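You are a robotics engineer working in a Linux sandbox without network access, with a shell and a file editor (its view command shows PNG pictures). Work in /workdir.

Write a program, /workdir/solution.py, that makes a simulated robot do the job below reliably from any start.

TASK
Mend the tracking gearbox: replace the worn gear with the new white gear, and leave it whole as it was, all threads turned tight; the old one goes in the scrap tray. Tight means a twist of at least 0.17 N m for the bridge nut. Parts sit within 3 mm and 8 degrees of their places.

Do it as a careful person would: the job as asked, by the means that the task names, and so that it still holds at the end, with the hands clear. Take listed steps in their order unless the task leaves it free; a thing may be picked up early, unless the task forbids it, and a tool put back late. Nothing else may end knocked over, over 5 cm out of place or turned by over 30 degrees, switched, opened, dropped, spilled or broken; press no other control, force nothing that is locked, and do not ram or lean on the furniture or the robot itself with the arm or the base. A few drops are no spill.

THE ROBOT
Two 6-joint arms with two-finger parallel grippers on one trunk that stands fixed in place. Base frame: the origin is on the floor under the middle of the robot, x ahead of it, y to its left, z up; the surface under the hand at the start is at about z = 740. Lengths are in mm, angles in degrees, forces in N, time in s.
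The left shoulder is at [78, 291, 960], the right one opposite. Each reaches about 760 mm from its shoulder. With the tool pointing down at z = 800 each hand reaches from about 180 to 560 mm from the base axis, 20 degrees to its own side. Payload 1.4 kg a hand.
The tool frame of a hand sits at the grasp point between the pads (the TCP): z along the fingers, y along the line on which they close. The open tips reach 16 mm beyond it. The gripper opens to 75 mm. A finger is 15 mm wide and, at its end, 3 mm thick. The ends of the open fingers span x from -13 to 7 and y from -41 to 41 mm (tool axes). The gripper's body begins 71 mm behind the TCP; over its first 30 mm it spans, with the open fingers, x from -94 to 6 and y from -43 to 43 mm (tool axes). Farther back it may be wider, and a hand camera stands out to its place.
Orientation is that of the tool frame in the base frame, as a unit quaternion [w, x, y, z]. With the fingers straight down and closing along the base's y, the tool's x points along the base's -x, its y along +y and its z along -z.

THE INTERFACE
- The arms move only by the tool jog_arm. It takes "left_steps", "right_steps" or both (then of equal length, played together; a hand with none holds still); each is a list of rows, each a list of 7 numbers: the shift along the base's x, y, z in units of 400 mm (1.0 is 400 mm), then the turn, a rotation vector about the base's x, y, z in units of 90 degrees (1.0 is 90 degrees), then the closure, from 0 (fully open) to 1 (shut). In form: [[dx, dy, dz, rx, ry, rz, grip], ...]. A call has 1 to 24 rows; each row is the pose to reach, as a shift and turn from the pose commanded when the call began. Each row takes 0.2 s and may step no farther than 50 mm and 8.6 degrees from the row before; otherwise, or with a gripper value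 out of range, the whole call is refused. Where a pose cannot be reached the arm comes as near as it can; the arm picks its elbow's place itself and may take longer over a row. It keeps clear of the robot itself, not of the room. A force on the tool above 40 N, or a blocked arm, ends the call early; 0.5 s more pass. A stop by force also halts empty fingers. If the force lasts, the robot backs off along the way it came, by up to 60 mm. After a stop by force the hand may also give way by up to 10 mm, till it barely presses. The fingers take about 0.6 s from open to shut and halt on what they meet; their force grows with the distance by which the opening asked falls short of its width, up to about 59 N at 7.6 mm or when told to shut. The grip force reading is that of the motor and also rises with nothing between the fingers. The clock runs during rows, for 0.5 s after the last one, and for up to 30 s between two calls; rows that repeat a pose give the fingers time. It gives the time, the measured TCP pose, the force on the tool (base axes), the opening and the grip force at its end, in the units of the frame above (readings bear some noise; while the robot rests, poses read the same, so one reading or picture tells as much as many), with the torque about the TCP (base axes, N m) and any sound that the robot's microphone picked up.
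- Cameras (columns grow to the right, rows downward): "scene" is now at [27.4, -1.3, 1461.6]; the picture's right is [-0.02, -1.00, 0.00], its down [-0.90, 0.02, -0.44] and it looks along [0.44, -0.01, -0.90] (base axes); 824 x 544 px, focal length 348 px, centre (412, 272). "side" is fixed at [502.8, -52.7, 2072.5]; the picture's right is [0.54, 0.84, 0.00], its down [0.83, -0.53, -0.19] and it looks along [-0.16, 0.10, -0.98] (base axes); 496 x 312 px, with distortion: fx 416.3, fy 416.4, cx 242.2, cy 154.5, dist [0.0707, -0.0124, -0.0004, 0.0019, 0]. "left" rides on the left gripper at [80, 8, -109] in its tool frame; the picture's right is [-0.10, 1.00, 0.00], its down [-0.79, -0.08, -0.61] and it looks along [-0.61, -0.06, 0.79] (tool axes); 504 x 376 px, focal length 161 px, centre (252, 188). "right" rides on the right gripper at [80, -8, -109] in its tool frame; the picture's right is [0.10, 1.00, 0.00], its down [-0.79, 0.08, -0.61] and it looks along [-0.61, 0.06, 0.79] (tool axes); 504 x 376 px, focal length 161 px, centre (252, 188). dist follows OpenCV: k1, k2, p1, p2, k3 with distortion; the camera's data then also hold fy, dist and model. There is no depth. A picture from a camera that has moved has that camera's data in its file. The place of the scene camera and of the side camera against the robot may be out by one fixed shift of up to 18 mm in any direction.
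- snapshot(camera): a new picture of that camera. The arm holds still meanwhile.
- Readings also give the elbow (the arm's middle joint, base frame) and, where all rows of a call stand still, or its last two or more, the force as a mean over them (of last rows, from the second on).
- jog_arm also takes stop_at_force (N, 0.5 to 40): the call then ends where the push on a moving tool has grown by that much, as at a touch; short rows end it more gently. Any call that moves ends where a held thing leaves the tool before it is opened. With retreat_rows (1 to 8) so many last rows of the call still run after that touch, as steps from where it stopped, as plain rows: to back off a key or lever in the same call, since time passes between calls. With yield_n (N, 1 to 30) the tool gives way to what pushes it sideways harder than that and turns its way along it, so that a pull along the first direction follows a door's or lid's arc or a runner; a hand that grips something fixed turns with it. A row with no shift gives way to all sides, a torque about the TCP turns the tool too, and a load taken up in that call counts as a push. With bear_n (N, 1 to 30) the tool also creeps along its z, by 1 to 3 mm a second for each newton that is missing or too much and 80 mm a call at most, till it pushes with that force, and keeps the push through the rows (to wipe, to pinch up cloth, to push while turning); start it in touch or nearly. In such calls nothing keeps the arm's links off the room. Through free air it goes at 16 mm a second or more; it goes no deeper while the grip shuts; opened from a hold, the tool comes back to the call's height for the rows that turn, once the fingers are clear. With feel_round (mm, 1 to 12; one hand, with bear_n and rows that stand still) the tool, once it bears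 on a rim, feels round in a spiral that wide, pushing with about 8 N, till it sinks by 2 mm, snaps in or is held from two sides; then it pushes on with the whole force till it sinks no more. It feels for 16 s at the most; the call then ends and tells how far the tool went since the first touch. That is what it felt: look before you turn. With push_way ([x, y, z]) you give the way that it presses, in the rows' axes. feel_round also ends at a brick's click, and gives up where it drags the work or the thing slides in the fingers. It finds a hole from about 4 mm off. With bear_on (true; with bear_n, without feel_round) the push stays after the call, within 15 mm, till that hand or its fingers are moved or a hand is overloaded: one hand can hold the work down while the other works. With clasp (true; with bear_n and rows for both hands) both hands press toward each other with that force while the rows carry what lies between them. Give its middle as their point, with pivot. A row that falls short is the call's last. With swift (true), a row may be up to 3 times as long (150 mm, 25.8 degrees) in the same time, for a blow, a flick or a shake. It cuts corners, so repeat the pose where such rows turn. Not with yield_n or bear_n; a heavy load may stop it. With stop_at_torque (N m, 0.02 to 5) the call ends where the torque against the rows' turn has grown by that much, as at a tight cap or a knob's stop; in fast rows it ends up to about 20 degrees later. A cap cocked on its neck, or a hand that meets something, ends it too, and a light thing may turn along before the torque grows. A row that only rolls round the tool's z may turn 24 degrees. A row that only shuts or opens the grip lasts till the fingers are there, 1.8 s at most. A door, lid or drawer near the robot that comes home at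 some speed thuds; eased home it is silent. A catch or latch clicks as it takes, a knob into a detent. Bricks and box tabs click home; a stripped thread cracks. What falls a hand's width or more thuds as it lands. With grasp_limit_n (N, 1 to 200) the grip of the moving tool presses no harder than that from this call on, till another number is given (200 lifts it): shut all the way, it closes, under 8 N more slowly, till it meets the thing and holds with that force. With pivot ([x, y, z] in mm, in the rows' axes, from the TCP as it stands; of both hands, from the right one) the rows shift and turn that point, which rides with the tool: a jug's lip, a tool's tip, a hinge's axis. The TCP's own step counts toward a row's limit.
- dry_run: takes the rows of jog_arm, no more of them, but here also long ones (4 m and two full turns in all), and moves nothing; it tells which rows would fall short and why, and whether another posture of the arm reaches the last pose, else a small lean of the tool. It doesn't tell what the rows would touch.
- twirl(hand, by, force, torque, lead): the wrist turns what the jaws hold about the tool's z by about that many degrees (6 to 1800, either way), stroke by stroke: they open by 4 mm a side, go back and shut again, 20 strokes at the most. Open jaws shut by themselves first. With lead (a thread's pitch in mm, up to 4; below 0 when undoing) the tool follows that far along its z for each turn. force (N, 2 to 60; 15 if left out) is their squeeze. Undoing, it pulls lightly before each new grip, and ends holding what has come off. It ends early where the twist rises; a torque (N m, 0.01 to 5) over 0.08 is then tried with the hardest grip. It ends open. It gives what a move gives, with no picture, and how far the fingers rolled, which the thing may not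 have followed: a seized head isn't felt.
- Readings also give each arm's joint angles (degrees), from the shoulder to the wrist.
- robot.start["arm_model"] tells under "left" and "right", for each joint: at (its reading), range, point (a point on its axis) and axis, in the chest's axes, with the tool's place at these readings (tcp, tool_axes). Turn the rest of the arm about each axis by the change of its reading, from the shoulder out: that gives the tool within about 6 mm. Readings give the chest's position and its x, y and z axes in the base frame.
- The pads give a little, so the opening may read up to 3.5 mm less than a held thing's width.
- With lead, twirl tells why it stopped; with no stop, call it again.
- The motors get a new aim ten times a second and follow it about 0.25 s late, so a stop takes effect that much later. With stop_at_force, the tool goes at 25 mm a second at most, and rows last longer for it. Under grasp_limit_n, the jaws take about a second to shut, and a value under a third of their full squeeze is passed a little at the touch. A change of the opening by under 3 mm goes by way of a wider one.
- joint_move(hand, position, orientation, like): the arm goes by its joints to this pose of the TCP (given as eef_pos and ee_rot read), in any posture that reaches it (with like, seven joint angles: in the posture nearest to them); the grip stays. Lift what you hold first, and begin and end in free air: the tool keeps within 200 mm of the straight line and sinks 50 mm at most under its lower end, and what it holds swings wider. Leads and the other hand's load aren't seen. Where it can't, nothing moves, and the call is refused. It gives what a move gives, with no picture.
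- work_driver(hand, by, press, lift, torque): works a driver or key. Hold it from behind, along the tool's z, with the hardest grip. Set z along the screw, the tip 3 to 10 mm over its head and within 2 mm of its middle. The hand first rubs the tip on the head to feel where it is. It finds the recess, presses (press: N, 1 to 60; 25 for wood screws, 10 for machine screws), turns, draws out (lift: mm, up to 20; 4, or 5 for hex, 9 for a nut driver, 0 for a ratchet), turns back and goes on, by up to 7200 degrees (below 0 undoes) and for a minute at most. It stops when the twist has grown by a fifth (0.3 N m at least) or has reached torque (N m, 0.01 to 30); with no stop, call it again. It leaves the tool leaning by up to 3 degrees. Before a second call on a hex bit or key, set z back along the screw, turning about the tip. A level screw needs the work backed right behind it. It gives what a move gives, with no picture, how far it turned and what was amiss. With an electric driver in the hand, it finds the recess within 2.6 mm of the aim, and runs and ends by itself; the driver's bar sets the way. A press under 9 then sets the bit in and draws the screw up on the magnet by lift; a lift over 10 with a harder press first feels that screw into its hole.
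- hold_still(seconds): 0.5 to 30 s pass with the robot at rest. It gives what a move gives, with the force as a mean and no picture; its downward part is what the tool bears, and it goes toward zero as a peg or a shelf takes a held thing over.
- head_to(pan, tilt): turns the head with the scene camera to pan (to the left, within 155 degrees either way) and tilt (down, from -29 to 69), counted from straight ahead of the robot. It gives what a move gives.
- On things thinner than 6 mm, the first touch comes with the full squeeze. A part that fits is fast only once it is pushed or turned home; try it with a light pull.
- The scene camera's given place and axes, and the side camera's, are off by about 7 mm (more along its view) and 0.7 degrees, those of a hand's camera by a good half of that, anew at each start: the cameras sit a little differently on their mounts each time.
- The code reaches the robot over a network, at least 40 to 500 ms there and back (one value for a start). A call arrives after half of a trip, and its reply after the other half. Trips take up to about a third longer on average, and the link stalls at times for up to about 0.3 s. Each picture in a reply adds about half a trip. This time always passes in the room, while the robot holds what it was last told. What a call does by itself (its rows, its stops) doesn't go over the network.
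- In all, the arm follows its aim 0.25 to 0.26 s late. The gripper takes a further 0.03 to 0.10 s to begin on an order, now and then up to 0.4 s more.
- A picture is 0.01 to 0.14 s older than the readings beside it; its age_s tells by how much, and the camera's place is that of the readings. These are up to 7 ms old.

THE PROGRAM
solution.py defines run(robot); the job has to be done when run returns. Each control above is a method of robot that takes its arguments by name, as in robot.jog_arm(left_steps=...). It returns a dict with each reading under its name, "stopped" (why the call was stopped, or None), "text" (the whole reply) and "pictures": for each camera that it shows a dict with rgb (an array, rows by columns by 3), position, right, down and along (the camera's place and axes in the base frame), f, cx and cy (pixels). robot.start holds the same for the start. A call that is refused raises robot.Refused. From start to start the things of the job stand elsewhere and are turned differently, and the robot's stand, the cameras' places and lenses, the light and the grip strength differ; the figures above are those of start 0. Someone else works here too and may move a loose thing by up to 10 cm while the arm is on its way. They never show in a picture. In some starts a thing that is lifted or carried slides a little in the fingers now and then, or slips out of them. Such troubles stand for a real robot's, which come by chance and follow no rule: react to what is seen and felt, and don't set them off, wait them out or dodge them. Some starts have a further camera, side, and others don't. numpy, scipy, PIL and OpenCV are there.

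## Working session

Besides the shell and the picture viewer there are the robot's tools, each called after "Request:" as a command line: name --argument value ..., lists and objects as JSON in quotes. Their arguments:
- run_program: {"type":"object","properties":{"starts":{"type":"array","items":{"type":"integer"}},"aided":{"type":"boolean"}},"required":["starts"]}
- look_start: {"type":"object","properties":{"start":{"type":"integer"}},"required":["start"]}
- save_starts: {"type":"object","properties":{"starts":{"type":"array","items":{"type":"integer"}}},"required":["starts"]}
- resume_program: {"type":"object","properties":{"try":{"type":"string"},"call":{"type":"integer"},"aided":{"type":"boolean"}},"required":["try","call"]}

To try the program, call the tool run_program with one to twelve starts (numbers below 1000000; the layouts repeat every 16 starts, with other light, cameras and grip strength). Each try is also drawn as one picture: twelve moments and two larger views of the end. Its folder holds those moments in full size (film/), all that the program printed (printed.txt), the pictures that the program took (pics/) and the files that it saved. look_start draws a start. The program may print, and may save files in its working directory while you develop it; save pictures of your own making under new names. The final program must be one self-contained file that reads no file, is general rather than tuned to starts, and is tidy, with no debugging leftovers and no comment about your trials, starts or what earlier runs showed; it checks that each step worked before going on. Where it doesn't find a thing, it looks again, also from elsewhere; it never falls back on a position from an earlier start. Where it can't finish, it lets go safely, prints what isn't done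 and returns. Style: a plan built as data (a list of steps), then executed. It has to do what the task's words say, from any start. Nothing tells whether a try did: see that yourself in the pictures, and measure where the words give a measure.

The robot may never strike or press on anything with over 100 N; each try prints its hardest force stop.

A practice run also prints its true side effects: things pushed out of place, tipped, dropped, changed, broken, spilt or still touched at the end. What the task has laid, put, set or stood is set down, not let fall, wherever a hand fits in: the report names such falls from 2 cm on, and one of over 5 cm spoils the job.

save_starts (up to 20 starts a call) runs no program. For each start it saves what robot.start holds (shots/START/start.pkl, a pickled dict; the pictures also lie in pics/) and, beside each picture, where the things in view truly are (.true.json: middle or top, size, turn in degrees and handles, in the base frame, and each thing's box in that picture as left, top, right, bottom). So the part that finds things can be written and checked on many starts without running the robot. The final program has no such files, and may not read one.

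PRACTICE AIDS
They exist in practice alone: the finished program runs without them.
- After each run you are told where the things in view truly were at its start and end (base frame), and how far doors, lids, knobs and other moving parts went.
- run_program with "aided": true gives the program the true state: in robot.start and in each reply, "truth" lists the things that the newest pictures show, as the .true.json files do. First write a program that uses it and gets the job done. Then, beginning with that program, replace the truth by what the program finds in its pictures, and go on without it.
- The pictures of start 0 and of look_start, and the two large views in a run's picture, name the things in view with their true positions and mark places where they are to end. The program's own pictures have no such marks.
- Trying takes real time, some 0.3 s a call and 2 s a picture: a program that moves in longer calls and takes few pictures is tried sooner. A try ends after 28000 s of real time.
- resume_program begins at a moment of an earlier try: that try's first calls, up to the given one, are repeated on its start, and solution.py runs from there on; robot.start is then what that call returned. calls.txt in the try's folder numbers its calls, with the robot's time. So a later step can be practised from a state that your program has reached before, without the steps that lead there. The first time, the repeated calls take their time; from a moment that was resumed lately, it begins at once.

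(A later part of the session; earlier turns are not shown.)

```bash
cd /workdir; cat dev/src/d_hand.py; cat dev/src/z_dev.py
```

```text
# ---------------------------------------------------------------- arms

class Chain:
    """The kinematics of one arm, as its motors read them."""
    JOINTS = [0, 1, 3, 4, 5, 6]

    def __init__(self, start, side):
        model, chest = start["arm_model"][side], np.array(start["chest position"])
        self.zero = np.radians(model["at"])[self.JOINTS]
        self.low, self.high = np.radians(model["range"])[self.JOINTS].T
        self.points = np.array(model["point"])[self.JOINTS] + chest
        self.axes = np.array(model["axis"])[self.JOINTS]
        self.axes /= np.linalg.norm(self.axes, axis=1)[:, None]
        self.tool = pose(turn(turn_of(np.array(model["tool_axes"]).T)), np.array(model["tcp"]) + chest)

    def forward(self, joints):
        """The tool's pose, its Jacobian and a point on each joint's axis."""
        frame, points, axes = np.eye(4), [], []
        for point, axis, angle in zip(self.points, self.axes, joints - self.zero):
            points.append(frame[:3, :3] @ point + frame[:3, 3])
            axes.append(frame[:3, :3] @ axis)
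            rotation = turn(axis * angle)
            frame = frame @ pose(rotation, point - rotation @ point)
        frame, points, axes = frame @ self.tool, np.array(points), np.array(axes)
        return frame, np.vstack([np.cross(axes, frame[:3, 3] - points).T, axes.T]), points

    def backward(self, target, joints=None):
        """Joint angles that reach the target, or None; without a start, those with the elbow up."""
        if joints is None:
            wrist = apply(target, WRIST) - self.points[0]
            bearing = np.arctan2(wrist[1], wrist[0])
            roll = (heading(target) - bearing + np.pi) % (2 * np.pi) - np.pi
            joints = np.array([bearing * self.axes[0, 2], 0.6, 1.4, 0.9, np.pi / 2, -roll * self.axes[0, 2]])
        weights = np.repeat([1.0, 200.0], 3)
        for _ in range(25):
            frame, jacobian, _ = self.forward(joints)
            miss = weights * np.r_[target[:3, 3] - frame[:3, 3],
                                   cv2.Rodrigues(target[:3, :3] @ frame[:3, :3].T)[0].ravel()]
            if np.linalg.norm(miss) < 0.02:
                return joints
            jacobian = jacobian * weights[:, None]
            step = np.linalg.solve(jacobian.T @ jacobian + 4 * np.eye(6), jacobian.T @ miss)
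            joints = np.clip(joints + step / max(1, np.abs(step).max() / 0.4), self.low, self.high)
        return None

    def room(self, joints):
        """How far the joints are from their ends, and the elbow from stretching, in degrees."""
        return np.degrees(min((joints - self.low).min(), (self.high - joints).min(), joints[2] - np.radians(25)))


class Truing:
    """Learns from pictures how far the tool truly lies from where the motors read it.

    A Kalman filter over the weights of a linear model: a motion of the gearbox,
    joint offsets, sag, play, fixed shifts and turns of the tool, and a last term
    that holds only near the present pose.
    """
    WORLD = np.sqrt(spread(18, 0.6))
    LINKS = ((1.3, 1, 2), (1.0, 2, 3), (0.45, 3, 4), (1.1, 5, 6))  # kg, midway between two points

    def __init__(self, chain):
        self.chain = chain
        self.centre = np.zeros(3)
        self.weights = np.zeros(self.terms(chain.zero, np.zeros(6))[1].shape[1])
        self.doubt = np.eye(len(self.weights))

    def terms(self, joints, play):
        frame, jacobian, points = self.chain.forward(joints)
        ends = np.vstack([points, frame[:3, 3]])
        load = np.zeros(6)
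        for mass, first, second in self.LINKS:
            lever = (ends[first] + ends[second]) / 2 - points
            load[:first + 1] -= 0.00981 * mass * np.sum(jacobian[3:].T * np.cross(lever, UP), 1)[:first + 1]
        per_degree = np.radians(jacobian)
        return frame, np.hstack([
            carry(frame[:3, 3] - self.centre) @ self.WORLD,
            per_degree * 1.2,
            per_degree * load * (0, 0.05, 0.1, 0.5, 1.0, 0),
            per_degree * play * (0.15, 0.04, 0.04, 0.08, 0.1, 0.1),
            per_degree * np.sin(joints) * 0.4,
            per_degree * np.cos(joints) * 0.4,
            np.eye(6)[:, 3:] * np.radians(2.5),
            np.kron(np.eye(2), frame[:3, :3]) @ np.sqrt(spread(1, 1)),
            np.sqrt(spread(0.4, 0.15))])

    def pose(self, joints, play):
        frame, terms = self.terms(joints, play)
        return moved(frame, terms @ self.weights)

    def covariance(self, joints, play):
        terms = self.terms(joints, play)[1]
        return terms @ self.doubt @ terms.T

    def wander(self, angle):
        """Forgets the local term as the joints move on."""
        keep = np.ones(len(self.weights))
        keep[-6:] = np.exp(-angle / np.radians(8))
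        self.weights *= keep
        self.doubt = self.doubt * np.outer(keep, keep) + np.diag(1 - keep ** 2)

    def unsettle(self, mm, degrees):
        """Allows for the gearbox having slid and turned on the board."""
        self.doubt[:6, :6] += spread((mm, mm, 0), (0, 0, degrees)) / np.diag(self.WORLD) ** 2

    def learn(self, joints, play, seen, noise):
        frame, terms = self.terms(joints, play)
        gain = self.doubt @ terms.T @ np.linalg.inv(terms @ self.doubt @ terms.T + noise)
        self.weights += gain @ (difference(seen, frame) - terms @ self.weights)
        self.doubt -= gain @ terms @ self.doubt


class Hand:
    """One arm with its gripper and camera. Its poses are true ones, in the gearbox's world."""
    FRICTION = np.radians([0.17, 0.55, 0.45, 0.25, 0.28, 0.26])  # how far each joint trails its command
    PACE = np.radians([3, 1.5, 3, 5, 9, 14])  # how far each may move in a row without swinging past
    OPEN = 75.0

    def __init__(self, robot, side):
        self.robot, self.side = robot, side
        self.sign = 1 if side == "left" else -1
        self.chain = Chain(robot.start, side)
        self.truing = Truing(self.chain)
        axes = np.array([[-0.0976 * self.sign, -0.7875, -0.6087], [0.9952, -0.0770 * self.sign, -0.0598 * self.sign],
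                         [0, -0.6117, 0.7911]])
        self.mount = pose(turn(turn_of(axes)), (80, 8 * self.sign, -109.3))
        self.play = np.zeros(6)
        self.closure = 0.0
        self.landings = 0
        self.joints = self.chain.zero
        self.note(robot.start)
        self.command = self.chain.forward(self.joints)[0]

    def note(self, reply):
        """Takes in the readings; the position, being read more finely, refines the joint angles."""
        self.reply = reply
        joints = np.radians(reply[self.side + "_joint angles"])[Chain.JOINTS]
        frame, jacobian, _ = self.chain.forward(joints)
        reach = jacobian[:3]
        miss = np.array(reply[self.side + "_eef_pos"]) - frame[:3, 3]
        joints = joints + reach.T @ np.linalg.solve(reach @ reach.T + 1e4 * np.eye(3), miss)
        self.truing.wander(np.abs(joints - self.joints).max())
        self.joints = joints
        self.gap = reply[self.side + "_finger_gap"]
        self.torque, self.load = reply[self.side + "_moment"][2], -reply[self.side + "_force"][2]

    @property
    def tool(self):
        return self.truing.pose(self.joints, self.play)

    @property
    def camera(self):
        return self.tool @ self.mount

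    def joints_for(self, target, start):
        """The readings at which the tool, coming from the start, truly has the target's pose; or None."""
        joints, error = start, difference(self.tool, self.chain.forward(self.joints)[0])
        origin = self.joints if start is None else start
        for _ in range(2):
            joints = self.chain.backward(moved(target, -error), joints)
            if joints is None:
                return None
            play = np.where(np.abs(joints - origin) > np.radians(0.2), np.sign(joints - origin), self.play)
            error = self.truing.terms(joints, play)[1] @ self.truing.weights
        return self.chain.backward(moved(target, -error), joints)

    def goal_for(self, target, start):
        joints = self.joints_for(target, start)
        if joints is None:
            raise Trouble(f"the {self.side} hand cannot reach that far")
        return joints

    def settle(self):
        """Waits until the arm has come to rest."""
        for _ in range(8):
            before = np.array(self.reply[self.side + "_eef_pos"])
            self.note(self.robot.hold_still(seconds=0.5))
            if np.linalg.norm(self.reply[self.side + "_eef_pos"] - before) < 0.35:
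                return

    def row(self, frame, closure):
        return [*(difference(frame, self.command) / np.repeat([400, np.pi / 2], 3)), closure]

    def send(self, rows, **options):
        """Plays rows of (commanded pose, closure); tells whether all of them ran."""
        longest = np.array([45, np.radians(8.4)]) * (3 if options.get("swift") else 1)
        steps, last = [], self.command
        for frame, closure in rows:
            way = difference(frame, last)
            count = int(np.max(np.linalg.norm(way.reshape(2, 3), axis=1) / longest)) + 1
            steps += [(moved(last, way * k / count), closure) for k in range(1, count + 1)]
            last = frame
        for k in range(0, len(steps), 24):
            batch = steps[k:k + 24]
            reply = self.robot.jog_arm(**{self.side + "_steps": [self.row(*step) for step in batch]}, **options)
            self.note(reply)
            self.command, self.closure = batch[-1]
            if reply["stopped"] or "out of reach" in reply["text"]:
                self.command, self.landings = self.chain.forward(self.joints)[0], 0
                return False
        return True

    def follow(self, path, touching=False, **options):
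        """Takes the joints along a path, leading each by its friction. A number in it sets the fingers' gap.

        Unless the hand is touching something, where it lands corrects what is known of its command.
        """
        anchor, lead, frame, closure, rows = self.joints, np.zeros(6), self.command, self.closure, []
        for item in path:
            if np.isscalar(item):
                closure = 1 - item / self.OPEN
            else:
                goal, moving = item, np.abs(item - anchor) > np.radians(0.06)
                lead, anchor = np.where(moving, np.sign(item - anchor), lead), np.where(moving, item, anchor)
                frame = self.chain.forward(np.clip(item + lead * self.FRICTION,
                                                   self.chain.low + 0.01, self.chain.high - 0.01))[0]
            rows.append((frame, closure))
        self.play = np.where(lead != 0, lead, self.play)
        done = self.send(rows, **options)
        if done and not touching and lead.any():
            self.settle()
            self.landings += 1
            miss = difference(self.chain.forward(self.joints)[0], self.chain.forward(goal)[0])
            miss[2] = min(miss[2], 5)  # more may be something under the hand
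            self.command = moved(self.command, miss * max(1 / (self.landings + 0.2), 0.25))
        return done

    def line(self, target, step=30.0, start=None):
        """A joint path on which the tool goes straight to the target, step mm a row."""
        joints = self.joints if start is None else start
        here = self.chain.forward(joints)[0]
        way = difference(self.chain.forward(self.goal_for(target, joints))[0], here)
        count = int(max(np.linalg.norm(way[:3]) / step, np.linalg.norm(way[3:]) / np.radians(7))) + 1
        path = []
        for k in range(1, count + 1):
            joints = self.chain.backward(moved(here, way * k / count), joints)
            if joints is None:
                raise Trouble(f"the {self.side} hand cannot go straight there")
            path.append(joints)
        return path

    def sweep(self, start, goal):
        """A path that is straight in the joints, and so within reach, but raised where it would sag below its ends."""
        count = 1
        while True:
            path = [start + (goal - start) * k / count for k in range(count + 1)]
            frames = [self.chain.forward(joints)[0] for joints in path]
            steps = np.array([difference(b, a) for a, b in zip(frames, frames[1:])])
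            over = max(np.linalg.norm(steps[:, :3], axis=1).max() / 36,
                       np.linalg.norm(steps[:, 3:], axis=1).max() / np.radians(7.4))
            if over <= 1:
                break
            count = int(count * over) + 1
        for k, frame in enumerate(frames):
            sag = min(frames[0][2, 3], frames[-1][2, 3]) - frame[2, 3]
            raised = self.chain.backward(shift(z=sag) @ frame, path[k]) if sag > 1 else None
            path[k] = path[k] if raised is None else raised
        return path[1:]

    def glide(self, target, step=30.0, **options):
        return self.follow(self.line(target, step), **options)

    def rise(self, height, step=10.0):
        """Goes straight up to the height, or as nearly so as the arm can."""
        up = shift(z=height - self.tool[2, 3])
        if up[2, 3] > 4:
            try:
                self.glide(up @ self.tool, step)
            except Trouble:
                self.send([(up @ self.command, self.closure)])

    def travel(self, target, height):
        """Goes up to the height, over and down to the target."""
        above = shift(z=max(0, height - target[2, 3])) @ target
        goal = self.goal_for(above, None)
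        self.rise(height)
        path = self.sweep(self.joints, goal)
        if above[2, 3] > target[2, 3]:
            path += self.line(target, 20, goal)
        if not self.follow(path):
            raise Trouble(f"the {self.side} hand did not get there ({self.reply['stopped'] or 'out of reach'})")

    def miss(self, target, lever):
        """How far the tool is from a pose, in mm; height counts little, yaw as at the end of a lever."""
        return np.linalg.norm(difference(target, self.tool) * (1, 1, 0.4, 0, 0, lever))

    def home_in(self, target, lever, tolerance):
        """Comes down onto a pose until it lands within the tolerance.

        Each joint comes from the same side every time, so that its friction acts alike.
        """
        self.landings = 0
        for attempt in range(5):
            if self.miss(target, lever) < tolerance:
                return
            if attempt > 1 and self.tool[2, 3] > target[2, 3] + 6 and self.load < -3.5:
                raise Trouble(f"something is in the way of the {self.side} hand")
            goal = self.goal_for(target, self.joints)
            way = goal - self.goal_for(shift(z=8) @ target, goal)
            start = goal - np.where(way < np.radians(-0.03), -1, 1) * np.maximum(np.abs(way), np.radians(0.4))
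            goal = self.goal_for(target, start)
            self.follow([start + (goal - start) * share for share in (0, 0, 0, 0.3, 0.6, 0.85, 1)])
            self.say("home", difference(self.tool, target))

    def path(self, targets):
        """A joint path through poses that lie close together."""
        path = [self.joints]
        for target in targets:
            path.append(self.goal_for(target, path[-1]))
        return path[1:]

    def paced(self, path):
        """The joint path in rows that start and stop gently, at a speed which the arm follows closely."""
        times = np.r_[0, np.cumsum(np.abs(np.diff(path, axis=0) / self.PACE).max(1))]
        share = np.linspace(0, 1, int(times[-1]) + 3)
        moments = times[-1] * (share - 0.11 * np.sin(2 * np.pi * share))
        return list(np.transpose([np.interp(moments, times, angles) for angles in np.transpose(path)]))

    def room_at(self, target):
        """How freely the arm takes this pose, in degrees to its nearest limit."""
        joints = self.chain.backward(target)
        if joints is not None:
            error = self.truing.terms(joints, self.play)[1] @ self.truing.weights
            joints = self.chain.backward(moved(target, -error), joints)
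        return -1 if joints is None else self.chain.room(joints)

    def meets_body(self, target):
        """Asks the robot whether the arm, coming down to this pose, would meet its own body."""
        read = moved(target, np.r_[-4, 0, -8, 0, 0, 0] - difference(self.tool, self.chain.forward(self.joints)[0]))
        rows = [self.row(frame, self.closure) for frame in (shift(z=140) @ read, read)]
        return "body" in self.robot.dry_run(**{self.side + "_steps": rows})["text"]

    def bearing(self, place):
        """The direction from the shoulder to a place, in degrees."""
        return np.degrees(np.arctan2(*(place[:3, 3] - self.chain.points[0])[1::-1]))

    def reach(self, place):
        """The level distance from the shoulder to a place."""
        return np.linalg.norm((place[:3, 3] - self.chain.points[0])[:2])

    def picture(self):
        view = View(self.robot.snapshot(camera=self.side)["pictures"][self.side])
        view.hide(hand_hulls(self.gap), inverse(self.mount))
        return view


# ---------------------------------------------------------------- dev harness
import pickle, time, os, sys, copy
np.set_printoptions(precision=1, suppress=True, linewidth=170)
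DEV = {"calls": 0, "log": [], "fits": [], "hunts": [], "t0": time.time()}
class Spy:
    def __init__(s, robot): s._r = robot; s.start = robot.start; s.Refused = robot.Refused
    def __getattr__(s, name):
        f = getattr(s._r, name)
        def call(**kw):
            fumble = name == "jog_arm" and DEV.get("fumble") and DEV["fumble"](kw)
            r = f(**kw); DEV["calls"] += 1; DEV["log"].append((DEV["calls"], name, kw, r))
            if fumble: r["stopped"] = "own drop"; print("FUMBLE", DEV["calls"], fumble)
            if name == "dry_run": return r
            if "time" in r: DEV["time"] = r["time"]
            for line in r["text"].split("\n"):
                if not line.startswith(("stops so far", "time:", "left_", "right_", "chest", "head pan", "taken", "left joints", "right joints")): print("   NOTE", DEV["calls"], line[:300])
            if name == "snapshot": DEV["pic"] = DEV["calls"]
            DEV["truth"] = r.get("truth")
            return r
        return call
_fit = View.fit
def _spy_fit(s, guess, solids, others, centre, doubt, *a, **k):
    f = _fit(s, guess, solids, others, centre, doubt, *a, **k)
    if sys._getframe(2).f_code.co_name != "hunt" and sys._getframe(3).f_code.co_name != "hunt": DEV["fits"].append(dict(pic=DEV.get("pic"), guess=guess, solids=[tuple(x) for x in solids], others=[(T, [tuple(x) for x in S]) for T, S in others], frame=f.frame, centre=centre, doubt=doubt, matched=f.matched, share=f.share, free=np.packbits(s.free > .5)))
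    return f
View.fit = _spy_fit
def mark(job, label):
    st = {k: v for k, v in job.__dict__.items() if k not in ("robot", "hands", "hand")}
    st["hand"] = job.hand.side if job.hand else None
    st["snags"] = Counter()
    if st.get("grip"): st["grip"] = (st["grip"].hand.side,) + tuple(st["grip"][1:])
    hs = [dict({k: v for k, v in h.__dict__.items() if k not in ("robot", "chain", "truing")}, _chain=h.chain.__dict__, _truing={k: v for k, v in h.truing.__dict__.items() if k != "chain"}) for h in job.hands]
    pickle.dump((st, hs, DEV["calls"], DEV.get("chassis")), open("state_%d.pkl" % DEV["calls"], "wb"))
    print("MARK %s: call %d, sim %.0f s, real %.0f s" % (label, DEV["calls"], DEV.get("time", 0), time.time() - DEV["t0"]))
def restore(robot, path):
    st, hs, DEV["calls"], DEV["chassis"] = pickle.load(open(path, "rb"))
    job = Job.__new__(Job); job.hints = {}; job.kept = {}; job.__dict__.update(st); job.robot = robot; job.hands = []
    for d in hs:
        h = Hand.__new__(Hand); h.chain = Chain.__new__(Chain); h.chain.__dict__.update(d.pop("_chain")); h.truing = Truing.__new__(Truing); h.truing.__dict__.update(d.pop("_truing")); h.truing.chain = h.chain
        h.__dict__.update(d); h.robot = robot; job.hands.append(h)
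    job.hand = {h.side: h for h in job.hands}.get(st["hand"])
    if st.get("grip"): job.grip = Grip({h.side: h for h in job.hands}[st["grip"][0]], *st["grip"][1:])
    return job
def tell(*names):
    for t in DEV.get("truth") or []:
        if t["name"] in names and "centre" in t: print("   truth", t["name"], t["centre"], t.get("yaw"), t.get("tilt"))
def state(h, label=""):
    r = h.reply; s = h.side
    print("  %-12s t=%.0f tool %s F %s M %s gap %.1f grip %.1f lag %s" % (label, r["time"], h.tool[:3,3], r[s+"_force"], r[s+"_moment"], h.gap, r[s+"_gripper_force"], deg(difference(h.chain.forward(h.joints)[0], h.command))))
TRUE_NAMES = {"left nut": "bridge nut", "right nut": "bridge nut", "plate": "bridge plate", "tray": "scrap tray"}
HALF = {"left nut": 7.4, "right nut": 7.4, "plate": 3, "tray": 12.3}
def truth_of(job, name, place=None):
    T = [t for t in DEV.get("truth") or [] if "centre" in t]
    for t in T:
        if t["name"] == "gearbox chassis" and DEV.get("chassis") is None: DEV["chassis"] = np.array(t["centre"]) - (0, 0, 45)
        if t["name"] == "gearbox chassis": DEV["now"] = t
    if name is None:
        t = DEV.get("now")
        return "| chassis moved %s yaw %d tilt %d" % (np.array(t["centre"]) - (0, 0, 45) - DEV["chassis"], t["yaw"] + 90, t["tilt"]) if t else ""
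    place = job.place(name) if place is None else place
    if DEV.get("chassis") is None: return ""
    if place is None: return "| unknown; true %s" % [(np.array(t["centre"]) - DEV["chassis"], t["tilt"]) for t in T if t["name"] == TRUE_NAMES.get(name, name)]
    origin = np.array(DEV["now"]["centre"]) - (0, 0, 45) if DEV.get("now") else DEV["chassis"]
    mine = apply(inverse(job.gearbox) @ place, (0, 0, HALF.get(name, 9)))
    T = [t for t in T if t["name"] == TRUE_NAMES.get(name, name)]
    if not T: return "| mine %s" % np.round(mine, 1)
    t = min(T, key=lambda t: np.linalg.norm(np.array(t["centre"]) - origin - mine))
    c = np.array(t["centre"]) - origin
    return "| true %s yaw %d tilt %d err %s mytilt %.1f" % (c.astype(int), t["yaw"], t["tilt"], np.round(mine - c, 1), np.degrees(tilt(place)))
def _say(job, label, name, *words):
    if label == "MARK": return mark(job, "%d %s" % words)
    if label == "TROUBLE": print("TROUBLE", DEV["calls"], repr(words[0])); DEV.setdefault("troubles", []).append((DEV["calls"], str(words[0]))); return mark(job, "trouble")
    if label == "hunt":
        view, centre, span, options = words; score, place = max(options, key=lambda o: o[0])
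        DEV["hunts"].append(dict(pic=DEV["pic"], name=name, centre=centre, span=span, free=np.packbits(view.free > .5), camera=job.hand.camera, truth=DEV.get("truth"), chassis=DEV.get("chassis"), options=options,
                                 state={k: copy.deepcopy(getattr(job, k)) for k in ("board", "gearbox", "seated", "lying")}))
        if place is None or score < 1: return print("  %d hunt %s span %d nothing; best %s" % (DEV["calls"], name, span, sorted(round(o[0], 2) for o in options[1:])[-1:]), truth_of(job, name))
        rivals = [o[0] for o in options[1:] if apart(o[1], place, KINDS[name].solids) > 10]
        return print("  %d hunt %s span %d score %.2f rival %.2f" % (DEV["calls"], name, span, score, max(rivals + [0])), truth_of(job, name, place))
    h = job.hand or job.hands[0]; r = h.reply
    words = [deg(w) if isinstance(w, np.ndarray) and w.shape == (6,) else round(float(w), 2) if isinstance(w, float) else w for w in words]
    print("  %d %s %s" % (DEV["calls"], label, name or ""), *words, "%s gap %.1f Fz %.0f Mz %.2f" % (h.side[0].upper(), h.gap, r[h.side + "_force"][2], r[h.side + "_moment"][2]), truth_of(job, name))
Bench.say = _say
Hand.say = lambda h, label, d: print('  %d %s' % (DEV['calls'], label), deg(d))
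def dump():
    for n, name, kw, r in DEV["log"]:
        r.pop("text", None) if not r.get("stopped") else None
    pickle.dump(dict(log=DEV["log"], fits=DEV["fits"], hunts=DEV["hunts"]), open("log.pkl", "wb"))
def deg(v): return np.r_[v[:3], np.degrees(v[3:])]
def start_number(): return int(os.getcwd().split("start")[-1])
```

```bash
cd /workdir; cat dev/src/f_grips.py; cat runs/030_start250/printed.txt | head -50; ls runs/030_start250
```

```text
# ---------------------------------------------------------------- choosing grips and spots

SLACK = 14.0  # how much wider than a part the fingers open round it
LEANS = (10, 18, 2, 26, -6, 34, 42)
ALL_LEANS = range(-175, 181, 5)


class Grip(namedtuple("Grip", "hand lean side", defaults=[None])):
    """A way to hold a part.

    lean: of the tool against the part's axis, about the closing line; side: the
    tool's yaw against a long part's. Both are in degrees, as are all yaws.
    """

    @property
    def on_rim(self):
        return abs(self.lean) > 50

    def width(self, kind):
        return 2 * kind.solids[0].a - 1 if self.on_rim else kind.width

    def opening(self, kind):
        return self.width(kind) + SLACK

    def pose(self, place, kind, yaw):
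        """The tool's pose for holding the part at a place; the yaw counts only for a round part."""
        closing = -np.sign(self.side) * place[:3, 0] if self.side else pointing_down(yaw, 0)[:, 1]
        axis, across = place[:3, 2], np.cross(closing, place[:3, 2])
        across /= np.linalg.norm(across)
        rotation = np.c_[across, np.cross(axis, across), axis] @ pointing_down(0, self.lean)
        if not self.on_rim:
            tips = apply(place, (0, 0, kind.tips + 5 * abs(np.sin(np.radians(self.lean)))))
            return pose(rotation, tips - rotation @ (1 - abs(self.lean) / 12, 0, TIP))
        target = pose(rotation, middle_of(place, kind.solids) - rotation @ (-1, 0, 10))
        tips = apply(target, [(-8, 0, TIP), (7, 0, TIP)])[:, 2].min()
        return shift(z=max(0, lowest(place, kind.solids) + 1 - tips)) @ target

    def yaws(self, place):
        """The tool's yaws worth trying at a place, each with its cost."""
        if self.side:
            return [(0, 0)]
        if abs(place[2, 2]) < 0.7:
            return [(0, np.degrees(np.arctan2(place[1, 2], place[0, 2])) + half) for half in (0, 180)]
        return [(0.06 * abs(aside), self.hand.bearing(place) + aside) for aside in sorted(range(-96, 97, 16), key=abs)]


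class Touch(Grip):
    """The tips of the shut fingers just over a part's top."""

    def opening(self, kind):
        return 0.0

    def pose(self, place, kind, yaw):
        above, rotation = middle_of(place, kind.solids) + 60 * UP, pointing_down(yaw, self.lean)
        tips = above + (2 - drop_from(above, [(place, kind.solids)])) * UP
        return pose(rotation, tips - rotation @ (min(self.lean / 2, 6), 0, TIP))

    def yaws(self, place):
        return super().yaws(shift(*place[:3, 3]))


# How a nut is turned: the grip and the tool's yaws at the ends and the middle of a stroke.
Swing = namedtuple("Swing", "grip low middle high")


class Planner(Seeker):
    """Chooses hands, grips and spots on the board by reach and by clearance."""

    def awkwardness(self, name, grip, place, yaw):
        """The cost of holding a part so; infinite where the arm or the room forbids it."""
        hand, target = grip.hand, grip.pose(place, KINDS[name], yaw)
        room = self.room_for(hand, target) if target[2, 2] < -0.55 else 0
        if room <= 6:
            return np.inf
        shape = hand_points(grip.opening(KINDS[name]))
        points = apply(target, shape)
        gap = clearance(points, self.obstacles([name]) + [(self.board, BEHIND_BOARD)])
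        over_board = clearance(points - 8 * np.outer(shape[:, 2] < -50, UP), [(self.board, [BOARD, TABLE])])
        near_body = points[:, 0].min() < BODY_FRONT
        if gap < 2 or over_board < -3.5 or near_body and hand.meets_body(target):
            return np.inf
        return max(0, 22 - room) + 3 * max(0, 7 - gap) + 4 * near_body + 0.02 * hand.reach(place)

    def rate(self, name, grip, place):
        """The least cost of a grip on a part at the place, and the tool's yaw that gives it."""
        best = (np.inf, 0.0)
        for cost, yaw in grip.yaws(place):
            if cost + 0.02 * grip.hand.reach(place) < best[0]:
                best = min(best, (cost + self.awkwardness(name, grip, place, yaw), yaw))
        return best

    def yaw_for(self, name, grip, place):
        cost, yaw = self.rate(name, grip, place)
        if cost == np.inf:
            raise Trouble(f"the {grip.hand.side} hand cannot hold the {name} there")
        return yaw

    def choose_grips(self, name, places, count=1, leans=LEANS):
        """The best grips that serve at all of the part's places, each with its cost."""
        found = []
        for lean in leans:
            for hand in self.hands:
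                for side in (None,) if KINDS[name].solids[0].round else (-90, 90):
                    grip = Grip(hand, lean, side)
                    cost = 0.5 * abs(lean - LEANS[0]) + 3 * (hand is not self.hand) + 8 * self.snags[grip]
                    limit = found[-1][0] if len(found) == count else np.inf
                    for place in places:
                        cost += self.rate(name, grip, place)[0] if cost < limit else 0
                    if cost < limit:
                        found = sorted(found + [(cost, grip)], key=lambda item: item[0])[:count]
        return found

    def choose_swing(self, name):
        """The swing that turns a nut through the longest stroke."""
        options, place = [], self.seat(name, THREAD)
        for hand in self.hands:
            bearing = hand.bearing(place)
            for lean in (8, 16, 24, 32):
                grip = Grip(hand, lean)

                def fits(aside):
                    return hand.room_at(grip.pose(shift(z=10) @ place, KINDS[name], bearing + aside)) > 10
                left, right = (next((aside - 10 for aside in range(0, 101, 10) if not fits(way * aside)), 100)
                               for way in (1, -1))
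                swing = Swing(grip, bearing - right, bearing + (left - right) / 2, bearing + left)
                if left + right >= 70 and self.awkwardness(name, grip, place, swing.middle) < np.inf:
                    options.append((2 * lean - left - right + 0.1 * hand.reach(place), swing))
        if not options:
            raise Trouble(f"no hand can turn the {name}")
        return min(options, key=lambda option: option[0])[1]

    def free_spots(self, name):
        """Places on the board where the part would lie clear of everything and of the spots kept for others."""
        solids, others, spots = KINDS[name].solids, self.obstacles([name]), []
        others += [(spot, KINDS[other].solids) for other, spot in self.kept.items() if other != name]
        shape = np.vstack([footprint(solids, 14) * (1, 1, 0) + height * UP for height in (5, 26)])
        for yaw in (0,) if solids[0].round else (0, -90, 90):
            for x in np.arange(BOARD.x - BOARD.a + 25, 100, 12):
                for y in np.arange(-280, 281, 20):
                    spot = self.board @ pose(turn(np.radians(yaw) * UP), (x, y, 0))
                    points = apply(spot, shape)
                    if inside(BOARD, self.board, points).min() > 6 and clearance(points, others) > 16:
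                        spots.append(spot)
        return spots

    def choose_move(self, name, source, held_by=None, goal=None):
        """A grip for the part at its source (unless it is held) and a free spot that this grip serves too.

        With a goal, some grip must lead on from the spot to there.
        """
        spots, best = self.free_spots(name), (np.inf, None, None)
        for cost, grip in [(0, held_by)] if held_by else self.choose_grips(name, [source], 6):
            detours = [0.03 * np.linalg.norm(difference(spot, source if goal is None else goal) * (1, 1, 0, 0, 0, 60))
                       + 0.06 * max(0, abs(grip.hand.reach(spot) - 340) - 60) for spot in spots]
            for k in np.argsort(detours)[:40]:
                total = 2 * cost + detours[k]
                total += self.rate(name, grip, spots[k])[0] if total + 7 < best[0] else np.inf
                if total < best[0] and (goal is None or self.choose_grips(name, [spots[k], goal])):
                    best = (total, grip, spots[k])
        return best[1:] if best[1] else self.choose_turn(name, source, held_by, spots)

    def keep_spot(self, name):
        """Keeps a spot free for a part of the gearbox."""
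        self.kept[name] = self.choose_move(name, self.seat(name))[1]

    def turning_frame(self, name, hand, spots):
        """A spot, turned to a yaw, at which the hand can lean far both ways; or None."""
        best = (np.inf, None)
        for spot in sorted(spots, key=lambda spot: abs(hand.reach(spot) - 310))[:120:2]:
            for yaw in hand.bearing(spot) + np.array([-80, 80, -70, 70, -90, 90]):
                cost = self.awkwardness(name, Grip(hand, -40), spot, yaw)
                cost += self.awkwardness(name, Grip(hand, 45), spot, yaw) if cost < best[0] else 0
                if cost < best[0]:
                    best = (cost, pose(turn(np.radians(yaw) * UP), spot[:3, 3]))
            if best[0] < 25:
                break
        return best[1]

    def choose_turn(self, name, source, held_by, spots):
        """For a round part that no ordinary grip stands up: another grip, and the most upright pose to lay it in."""
        solids = KINDS[name].solids
        grips = [held_by] if held_by else [grip for _, grip in self.choose_grips(name, [source], 40, ALL_LEANS)]
        hands = {grip.hand for grip in grips if solids[0].round}
        frames = {hand: self.turning_frame(name, hand, spots) for hand in hands}
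        options = product((0, 90, 180), (0, -5, 5, -10, 10, -15), (1, -1), grips)
        for rest, off, sign, grip in sorted(options, key=lambda option: self.snags[option[-1]]):
            frame = frames.get(grip.hand)
            if frame is not None:
                place = frame @ pose(turn((0, sign * np.radians(rest + off), 0)))
                place[2, 3] += frame[2, 3] - lowest(place, solids)
                if self.awkwardness(name, grip, place, np.degrees(heading(frame))) < np.inf:
                    return grip, place
        raise Trouble(f"the {name} cannot be moved to a free spot")

    def ways_clear(self, name):
        """The shifts along even ground that give a lying part more room, the best first."""
        place, solids, supports = self.place(name), KINDS[name].solids, self.supports(name)
        middle, points = middle_of(place, solids), apply(place, skin(solids))

        def room(way):
            return min(clearance(points + way + 18 * UP, self.obstacles([name])), 30)

        def is_open(way):
            gaps = [clearance(points + share * way + 1.5 * UP, supports) for share in np.linspace(0, 1, 8)]
            step = drop_from(middle + 1.5 * way, supports) - drop_from(middle, supports)
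            return min(gaps) > min(gaps[0], 0) - 1 and abs(step) < 2
        ways = [turn(angle * UP) @ (length, 0, 0) for length in (15, 30) for angle in np.radians(range(0, 360, 30))]
        return sorted((way for way in ways if room(way) > room(0) + 5 and is_open(way)), key=room, reverse=True)

    def choose_drag(self, name):
        """A touch, its yaw and a shift that draw a part away from what hems it in; or None."""
        place = self.place(name)
        if name in self.seated or lowest(place, KINDS[name].solids) > self.board[2, 3] + 8:
            return None
        touches = [Touch(hand, lean) for hand in self.hands for lean in (4, 14, 24)]
        options = [(*self.rate(name, touch, place), touch) for touch in touches]
        options.sort(key=lambda option: option[0] + 8 * self.snags[option[2]])
        for way, (cost, yaw, touch) in product(self.ways_clear(name), options):
            if cost < np.inf and self.awkwardness(name, touch, shift(*way) @ place, yaw) < np.inf:
                return touch, yaw, way
        return None


RESULT survey () None 6 436.0
RESULT locate ('left nut',) None 82 572.1
RESULT locate ('right nut',) None 132 659.4
RESULT locate ('plate',) None 140 678.4
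TROUBLE 140 Trouble('no hand can get at the plate')
TROUBLE 154 Trouble('no hand can get at the plate')
  178 drag plate left 14 -86.04 [-7.5 13.   0. ] L gap 74.5 Fz 2 Mz 0.01 | true [-66   1   3] yaw -90 tilt 0 err [124.9  -9.7   0.3] mytilt 0.4
  193 dragging plate [-1.2  0.2  5.3 -0.1  0.2  0.2] L gap 0.0 Fz 5 Mz -0.01 | true [-66   1   3] yaw -90 tilt 0 err [126.8  -6.2   0.1] mytilt 0.0
  194 dragging plate [ 8.7 -2.7  5.  -1.1 -1.4  0.4] L gap 0.0 Fz -0 Mz 0.04 | true [-66   1   3] yaw -90 tilt 0 err [126.8  -6.2   0.1] mytilt 0.0
TROUBLE 204 Trouble('no hand can get at the plate')
TROUBLE 218 Trouble('no hand can get at the plate')
TROUBLE 231 Trouble('no hand can get at the plate')
TROUBLE 244 Trouble('no hand can get at the plate')
TROUBLE 262 Trouble('no hand can get at the plate')
TROUBLE 277 Trouble('no hand can get at the plate')
RESULT fit_on ('plate',) no hand can get at the plate 277 984.6
  312 drag right nut right 14 14.16 [-34.1  32.8   0. ] R gap 37.6 Fz -2 Mz -0.03 | true [ -44 -201    7] yaw -18 tilt 0 err [ -6.5 430.1   6.2] mytilt 0.0
  320 dragging right nut [ 3.4  1.1  6.3  0.2 -1.2  0. ] R gap 0.0 Fz 3 Mz 0.01 | true [ -44 -201    7] yaw -18 tilt 0 err [ -5.5 430.    6.2] mytilt 0.0
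  322 dragging right nut [-1.1 -0.2 -2.9  0.1  0.2 -0.1] R gap 0.0 Fz -2 Mz 0.04 | true [ -44 -201    7] yaw -18 tilt 0 err [ -5.5 430.    6.2] mytilt 0.0
SHOVED 324 right nut [-34.1  32.8   0. ]
RESULT corner () None 324 1066.7
TROUBLE 331 Trouble('no hand can get at the right nut')
TROUBLE 346 Trouble('no hand can get at the right nut')
TROUBLE 359 Trouble('no hand can get at the right nut')
TROUBLE 395 Trouble('no hand can get at the right nut')
TROUBLE 408 Trouble('no hand can get at the right nut')
RESULT fit_on ('right nut',) None 499 1414.1
RESULT withdraw () None 504 1421.5

calls.txt
film
film.png
log.pkl
pics
printed.txt
solution.py
state_140.pkl
state_154.pkl
state_204.pkl
state_218.pkl
state_231.pkl
state_244.pkl
state_262.pkl
state_277.pkl
state_331.pkl
state_346.pkl
state_359.pkl
state_395.pkl
state_408.pkl
trace.txt
```

```bash
cd /workdir; grep -n "" runs/030_start250/trace.txt | awk -F: '{ $1=""; print }' | grep -v "NOTE" | sed -n 1,400p | cut -c1-210 | grep -E "plate|TROUBLE|drag|SHOVED| 3[0-9][0-9] " | head -120
```

```text
   137 hunt plate span 400 score 1.45 rival 1.34 | true [-66   1   3] yaw -90 tilt 0 err [140.  -14.7   2.4] mytilt 2.0
   140 hunt plate span 70 score 1.58 rival 1.38 | true [-66   1   3] yaw -90 tilt 0 err [130.1  -2.4  -0.9] mytilt 0.2
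 RESULT locate ('plate',) None 140 678.4
 TROUBLE 140 Trouble('no hand can get at the plate')
   151 hunt plate span 400 score 1.59 rival 1.44 | true [-66   1   3] yaw -90 tilt 0 err [130.6  -2.4  -0.4] mytilt 0.2
   154 hunt plate span 70 score 1.51 rival 1.41 | true [-66   1   3] yaw -90 tilt 0 err [130.3  -2.2  -0.9] mytilt 0.1
 TROUBLE 154 Trouble('no hand can get at the plate')
   164 hunt plate span 400 score 1.56 rival 1.45 | true [-66   1   3] yaw -90 tilt 0 err [130.3  -2.1  -0.4] mytilt 0.1
   167 hunt plate span 70 score 1.53 rival 1.52 | true [-66   1   3] yaw -90 tilt 0 err [130.1  25.4  -2. ] mytilt 0.5
   172 hunt plate span 70 score 1.47 rival 1.27 | true [-66   1   3] yaw -90 tilt 0 err [129.4  -0.7  -1.3] mytilt 0.4
   178 hunt plate span 70 score 1.62 rival 1.34 | true [-66   1   3] yaw -90 tilt 0 err [124.9  -9.7   0.3] mytilt 0.4
   178 drag plate left 14 -86.04 [-7.5 13.   0. ] L gap 74.5 Fz 2 Mz 0.01 | true [-66   1   3] yaw -90 tilt 0 err [124.9  -9.7   0.3] mytilt 0.4
   184 confirm plate True 0.96 L gap 0.0 Fz 1 Mz -0.03 | true [-66   1   3] yaw -90 tilt 0 err [123.1 -10.1   0.4] mytilt 0.0
   184 reach plate [ -0.4  -2.3 -37.3   0.3  -0.2  -0.5] L gap 0.0 Fz 1 Mz -0.03 | true [-66   1   3] yaw -90 tilt 0 err [123.1 -10.1   0.4] mytilt 0.0
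   189 confirm plate True 0.95 L gap 0.0 Fz 2 Mz -0.02 | true [-66   1   3] yaw -90 tilt 0 err [126.8  -6.9   0.4] mytilt 0.0
   189 reach plate [-4.5 -3.3 -1.3 -0.1  0.1 -0.1] L gap 0.0 Fz 2 Mz -0.02 | true [-66   1   3] yaw -90 tilt 0 err [126.8  -6.9   0.4] mytilt 0.0
   192 confirm plate True 0.96 L gap 0.0 Fz 2 Mz 0.00 | true [-66   1   3] yaw -90 tilt 0 err [126.8  -6.2   0.1] mytilt 0.0
   192 reach plate [ 0.1 -1.   1.2 -0.1  0.1  0.2] L gap 0.0 Fz 2 Mz 0.00 | true [-66   1   3] yaw -90 tilt 0 err [126.8  -6.2   0.1] mytilt 0.0
   193 dragging plate [-1.2  0.2  5.3 -0.1  0.2  0.2] L gap 0.0 Fz 5 Mz -0.01 | true [-66   1   3] yaw -90 tilt 0 err [126.8  -6.2   0.1] mytilt 0.0
   194 dragging plate [ 8.7 -2.7  5.  -1.1 -1.4  0.4] L gap 0.0 Fz -0 Mz 0.04 | true [-66   1   3] yaw -90 tilt 0 err [126.8  -6.2   0.1] mytilt 0.0
   200 hunt plate span 400 score 1.58 rival 1.47 | true [-66   1   3] yaw -90 tilt 0 err [130.3  -2.3  -0.7] mytilt 0.1
   204 hunt plate span 70 score 1.53 rival 1.50 | true [-66   1   3] yaw -90 tilt 0 err [130.5  -2.6  -1. ] mytilt 0.1
 TROUBLE 204 Trouble('no hand can get at the plate')
   215 hunt plate span 400 score 1.58 rival 1.43 | true [-66   1   3] yaw -90 tilt 0 err [130.7  -2.5  -0.4] mytilt 0.2
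   218 hunt plate span 70 score 1.55 rival 1.53 | true [-66   1   3] yaw -90 tilt 0 err [130.7  -2.5  -0.8] mytilt 0.1
 TROUBLE 218 Trouble('no hand can get at the plate')
   228 hunt plate span 400 score 1.58 rival 1.43 | true [-66   1   3] yaw -90 tilt 0 err [130.8  -2.5  -0.5] mytilt 0.1
   231 hunt plate span 70 score 1.53 rival 1.49 | true [-66   1   3] yaw -90 tilt 0 err [130.6  -2.3  -0.8] mytilt 0.1
 TROUBLE 231 Trouble('no hand can get at the plate')
   241 hunt plate span 400 score 1.58 rival 1.43 | true [-66   1   3] yaw -90 tilt 0 err [130.7  -2.4  -0.4] mytilt 0.1
   244 hunt plate span 70 score 1.50 rival 1.41 | true [-66   1   3] yaw -90 tilt 0 err [130.6  -2.5  -0.8] mytilt 0.1
 TROUBLE 244 Trouble('no hand can get at the plate')
   254 hunt plate span 400 score 1.57 rival 1.43 | true [-66   1   3] yaw -90 tilt 0 err [130.6  -2.5  -0.5] mytilt 0.1
   257 hunt plate span 70 score 1.53 rival 1.51 | true [-66   1   3] yaw -90 tilt 0 err [130.1  25.5  -1.9] mytilt 0.5
   262 hunt plate span 70 score 1.67 rival 1.30 | true [-66   1   3] yaw -90 tilt 0 err [130.1  -0.6  -0.4] mytilt 12.1
 TROUBLE 262 Trouble('no hand can get at the plate')
   274 hunt plate span 400 score 1.60 rival 1.44 | true [-66   1   3] yaw -90 tilt 0 err [130.5  -2.4  -0.4] mytilt 0.1
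   277 hunt plate span 70 score 1.54 rival 1.53 | true [-66   1   3] yaw -90 tilt 0 err [130.7  -2.3  -0.7] mytilt 0.1
 TROUBLE 277 Trouble('no hand can get at the plate')
 RESULT fit_on ('plate',) no hand can get at the plate 277 984.6
   301 hold right nut 0.45 [ 0.3  0.  -0.  -0.  -0.1  0. ] 0.0 [ 0.   0.  -0.4 -0.  -3.1  0. ] R gap 23.7 Fz 0 Mz 0.01 | true [ -44 -201    7] yaw -18 tilt 0 err [ -6.2 431.1  61.7] mytilt 0.9
   301 true  154 0.78  [-1.1 -0.4  1.4 -0.2  0.4 -0.1] R gap 23.7 Fz 0 Mz 0.01 | chassis moved [0. 0. 0.] yaw 0 tilt 0
   301 confirm tray True 0.99 R gap 23.7 Fz 0 Mz 0.01 | true [  54 -230   12] yaw -90 tilt 0 err [-105.6  461.1    2.1] mytilt 0.2
   307 hold right nut 0.0 [-0.3  0.  -0.   0.  -0.  -0. ] 0.0 [ 2.  -0.   0.9 -0.   0.7  0. ] R gap 23.7 Fz 1 Mz 0.00 | true [ -44 -201    7] yaw -18 tilt 0 err [ -5.7 430.7  35.1] mytilt 0.6
   307 true  123 0.75  [-0.8  1.2 -0.  -0.  -0.2 -0.1] R gap 23.7 Fz 1 Mz 0.00 | chassis moved [0. 0. 0.] yaw 0 tilt 0
   308 down right nut -2.55 R gap 23.7 Fz 2 Mz 0.09 | true [ -44 -201    7] yaw -18 tilt 0 err [ -7.3 430.8   3.7] mytilt 0.2
   312 true  186 0.71  [ 0.2 -0.8  0.  -0.2  0.1 -0. ] R gap 37.6 Fz -2 Mz -0.03 | chassis moved [0. 0. 0.] yaw 0 tilt 0
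   312 confirm right nut True 0.53 R gap 37.6 Fz -2 Mz -0.03 | true [ -44 -201    7] yaw -18 tilt 0 err [ -6.5 430.1   6.2] mytilt 0.0
   312 drag right nut right 14 14.16 [-34.1  32.8   0. ] R gap 37.6 Fz -2 Mz -0.03 | true [ -44 -201    7] yaw -18 tilt 0 err [ -6.5 430.1   6.2] mytilt 0.0
   315 true  202 0.8  [-0.   0.4 -0.7 -0.2  0.1 -0.1] R gap 0.0 Fz 1 Mz -0.03 | chassis moved [0. 0. 0.] yaw 0 tilt 0
   315 confirm right nut True 0.69 R gap 0.0 Fz 1 Mz -0.03 | true [ -44 -201    7] yaw -18 tilt 0 err [ -4.9 430.4   6.1] mytilt 0.0
   315 reach right nut [ -2.5  -1.  -38.   -0.1   0.4   0.2] R gap 0.0 Fz 1 Mz -0.03 | true [ -44 -201    7] yaw -18 tilt 0 err [ -4.9 430.4   6.1] mytilt 0.0
   319 true  151 0.87  [ 0.6 -0.8  1.  -0.1  0.  -0. ] R gap 0.0 Fz 2 Mz -0.07 | chassis moved [0. 0. 0.] yaw 0 tilt 0
   319 confirm right nut True 0.67 R gap 0.0 Fz 2 Mz -0.07 | true [ -44 -201    7] yaw -18 tilt 0 err [ -5.5 430.    6.2] mytilt 0.0
   319 reach right nut [-0.2  0.2 -2.2 -0.   0.4  0.1] R gap 0.0 Fz 2 Mz -0.07 | true [ -44 -201    7] yaw -18 tilt 0 err [ -5.5 430.    6.2] mytilt 0.0
   320 dragging right nut [ 3.4  1.1  6.3  0.2 -1.2  0. ] R gap 0.0 Fz 3 Mz 0.01 | true [ -44 -201    7] yaw -18 tilt 0 err [ -5.5 430.    6.2] mytilt 0.0
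   322 dragging right nut [-1.1 -0.2 -2.9  0.1  0.2 -0.1] R gap 0.0 Fz -2 Mz 0.04 | true [ -44 -201    7] yaw -18 tilt 0 err [ -5.5 430.    6.2] mytilt 0.0
 SHOVED 324 right nut [-34.1  32.8   0. ]
 RESULT corner () None 324 1066.7
   328 true  295 0.75  [-0.5 -0.3  1.3 -0.   0.1  0.2] R gap 75.0 Fz -1 Mz -0.03 | chassis moved [0. 0. 0.] yaw 0 tilt 0
   328 hunt right nut span 400 score 1.68 rival 1.57 | true [ -44 -201    7] yaw -18 tilt 0 err [ -7.3 430.3   6.2] mytilt 0.0
   331 true  162 0.78  [-0.4  1.2 -0.   0.1 -0.2  0.2] R gap 75.0 Fz 0 Mz 0.05 | chassis moved [0. 0. 0.] yaw 0 tilt 0
   331 hunt right nut span 70 score 2.02 rival 1.52 | true [ -44 -201    7] yaw -18 tilt 0 err [-11.2 429.3  -1.1] mytilt 8.0
 TROUBLE 331 Trouble('no hand can get at the right nut')
   338 review  267 0.8 [ 0. -0.  0.  0. -0.  0.] L gap 75.0 Fz 2 Mz 0.03 | chassis moved [0. 0. 0.] yaw 0 tilt 0
   342 true  276 0.77  [-0.3 -0.9  1.1 -0.2  0.2 -0. ] R gap 75.0 Fz -1 Mz -0.03 | chassis moved [0. 0. 0.] yaw 0 tilt 0
   342 hunt right nut span 400 score 1.75 rival 1.66 | true [ -44 -201    7] yaw -18 tilt 0 err [-11.2 429.5  -1.5] mytilt 18.0
   346 true  179 0.86  [-0.2  1.3 -0.5 -0.2 -0.  -0.1] R gap 75.0 Fz 2 Mz -0.05 | chassis moved [0. 0. 0.] yaw 0 tilt 0
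   346 hunt right nut span 70 score 2.06 rival 1.57 | true [ -44 -201    7] yaw -18 tilt 0 err [-10.3 428.8  -0.8] mytilt 7.6
 TROUBLE 346 Trouble('no hand can get at the right nut')
   352 review  267 0.8 [ 0. -0.  0.  0. -0.  0.] L gap 75.0 Fz 2 Mz 0.03 | chassis moved [0. 0. 0.] yaw 0 tilt 0
   356 true  274 0.77  [-0.2 -1.4  1.4 -0.   0.1  0. ] R gap 75.0 Fz -1 Mz 0.02 | chassis moved [0. 0. 0.] yaw 0 tilt 0
   356 hunt right nut span 400 score 1.77 rival 1.58 | true [ -44 -201    7] yaw -18 tilt 0 err [ -7.5 429.9   6.2] mytilt 0.0
   359 true  171 0.83  [-0.1 -0.3  0.2 -0.  -0.2  0. ] R gap 75.0 Fz 1 Mz 0.01 | chassis moved [0. 0. 0.] yaw 0 tilt 0
   359 hunt right nut span 70 score 1.78 rival 1.41 | true [ -44 -201    7] yaw -18 tilt 0 err [-13.6 428.4  -4. ] mytilt 5.7
 TROUBLE 359 Trouble('no hand can get at the right nut')
   366 review  265 0.79 [ 0. -0.  0.  0. -0.  0.] L gap 75.0 Fz 2 Mz 0.03 | chassis moved [0. 0. 0.] yaw 0 tilt 0
   369 true  274 0.77  [ 0.1 -1.3  1.1 -0.   0.1  0. ] R gap 75.0 Fz -0 Mz 0.03 | chassis moved [0. 0. 0.] yaw 0 tilt 0
   369 hunt right nut span 400 score 1.79 rival 1.67 | true [ -44 -201    7] yaw -18 tilt 0 err [-243.7  622.9   -0.4] mytilt 69.9
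   373 true  0 0.0  [-0.  0.  0.  0.  0. -0.] R gap 75.0 Fz 1 Mz -0.03 | chassis moved [0. 0. 0.] yaw 0 tilt 0
   373 hunt right nut span 70 score 1.33 rival 1.01 | true [ -44 -201    7] yaw -18 tilt 0 err [-225.1  624.6   -1.7] mytilt 74.4
   380 true  0 0.0  [-0.  0.  0. -0. -0. -0.] R gap 75.0 Fz 2 Mz -0.03 | chassis moved [0. 0. 0.] yaw 0 tilt 0
   380 hunt right nut span 70 score 1.54 rival 1.49 | true [ -44 -201    7] yaw -18 tilt 0 err [-244.   633.1   -3.9] mytilt 90.0
   386 true  0 0.0  [-0.  0.  0. -0.  0.  0.] R gap 75.0 Fz 2 Mz -0.01 | chassis moved [0. 0. 0.] yaw 0 tilt 0
   386 hunt right nut span 70 score 1.38 rival 1.36 | true [ -44 -201    7] yaw -18 tilt 0 err [-250.8  628.4   -8.3] mytilt 0.0
   392 true  269 0.75  [-0.1 -0.7  0.7  0.   0.1 -0.1] R gap 75.0 Fz 0 Mz -0.02 | chassis moved [0. 0. 0.] yaw 0 tilt 0
   392 hunt right nut span 400 score 1.77 rival 1.60 | true [ -44 -201    7] yaw -18 tilt 0 err [-11.4 428.3  -1.1] mytilt 20.5
   395 true  184 0.86  [ 0.3  0.7 -0.4 -0.   0.  -0.2] R gap 75.0 Fz 1 Mz -0.02 | chassis moved [0. 0. 0.] yaw 0 tilt 0
   395 hunt right nut span 70 score 2.03 rival 0.92 | true [ -44 -201    7] yaw -18 tilt 0 err [-11.  428.5  -1.4] mytilt 12.8
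 TROUBLE 395 Trouble('no hand can get at the right nut')
 TROUBLE 408 Trouble('no hand can get at the right nut')
   474 true  309 0.75  [ 3.1 -6.5  2.  -0.5 -0.2 -0.2] L gap 23.7 Fz 1 Mz -0.03 | chassis moved [0. 0. 0.] yaw 0 tilt 0
   477 true  318 0.77  [2.  0.9 1.2 0.3 0.4 0.5] L gap 23.7 Fz 1 Mz -0.04 | chassis moved [0. 0. 0.] yaw 0 tilt 0
   486 true  312 0.76  [ 1.1 -1.8  1.9  0.2  0.5  0.1] L gap 23.7 Fz -3 Mz 0.00 | chassis moved [0. 0. 0.] yaw 0 tilt 0
   490 true  313 0.76  [1.  0.4 0.9 0.1 0.3 0.3] L gap 23.7 Fz 0 Mz -0.07 | chassis moved [0. 0. 0.] yaw 0 tilt 0
   499 true  356 0.8  [ 0.3 -0.3  1.8  0.   0.3  0.2] L gap 37.6 Fz -2 Mz 0.02 | chassis moved [0. 0. 0.] yaw 0 tilt 0
```

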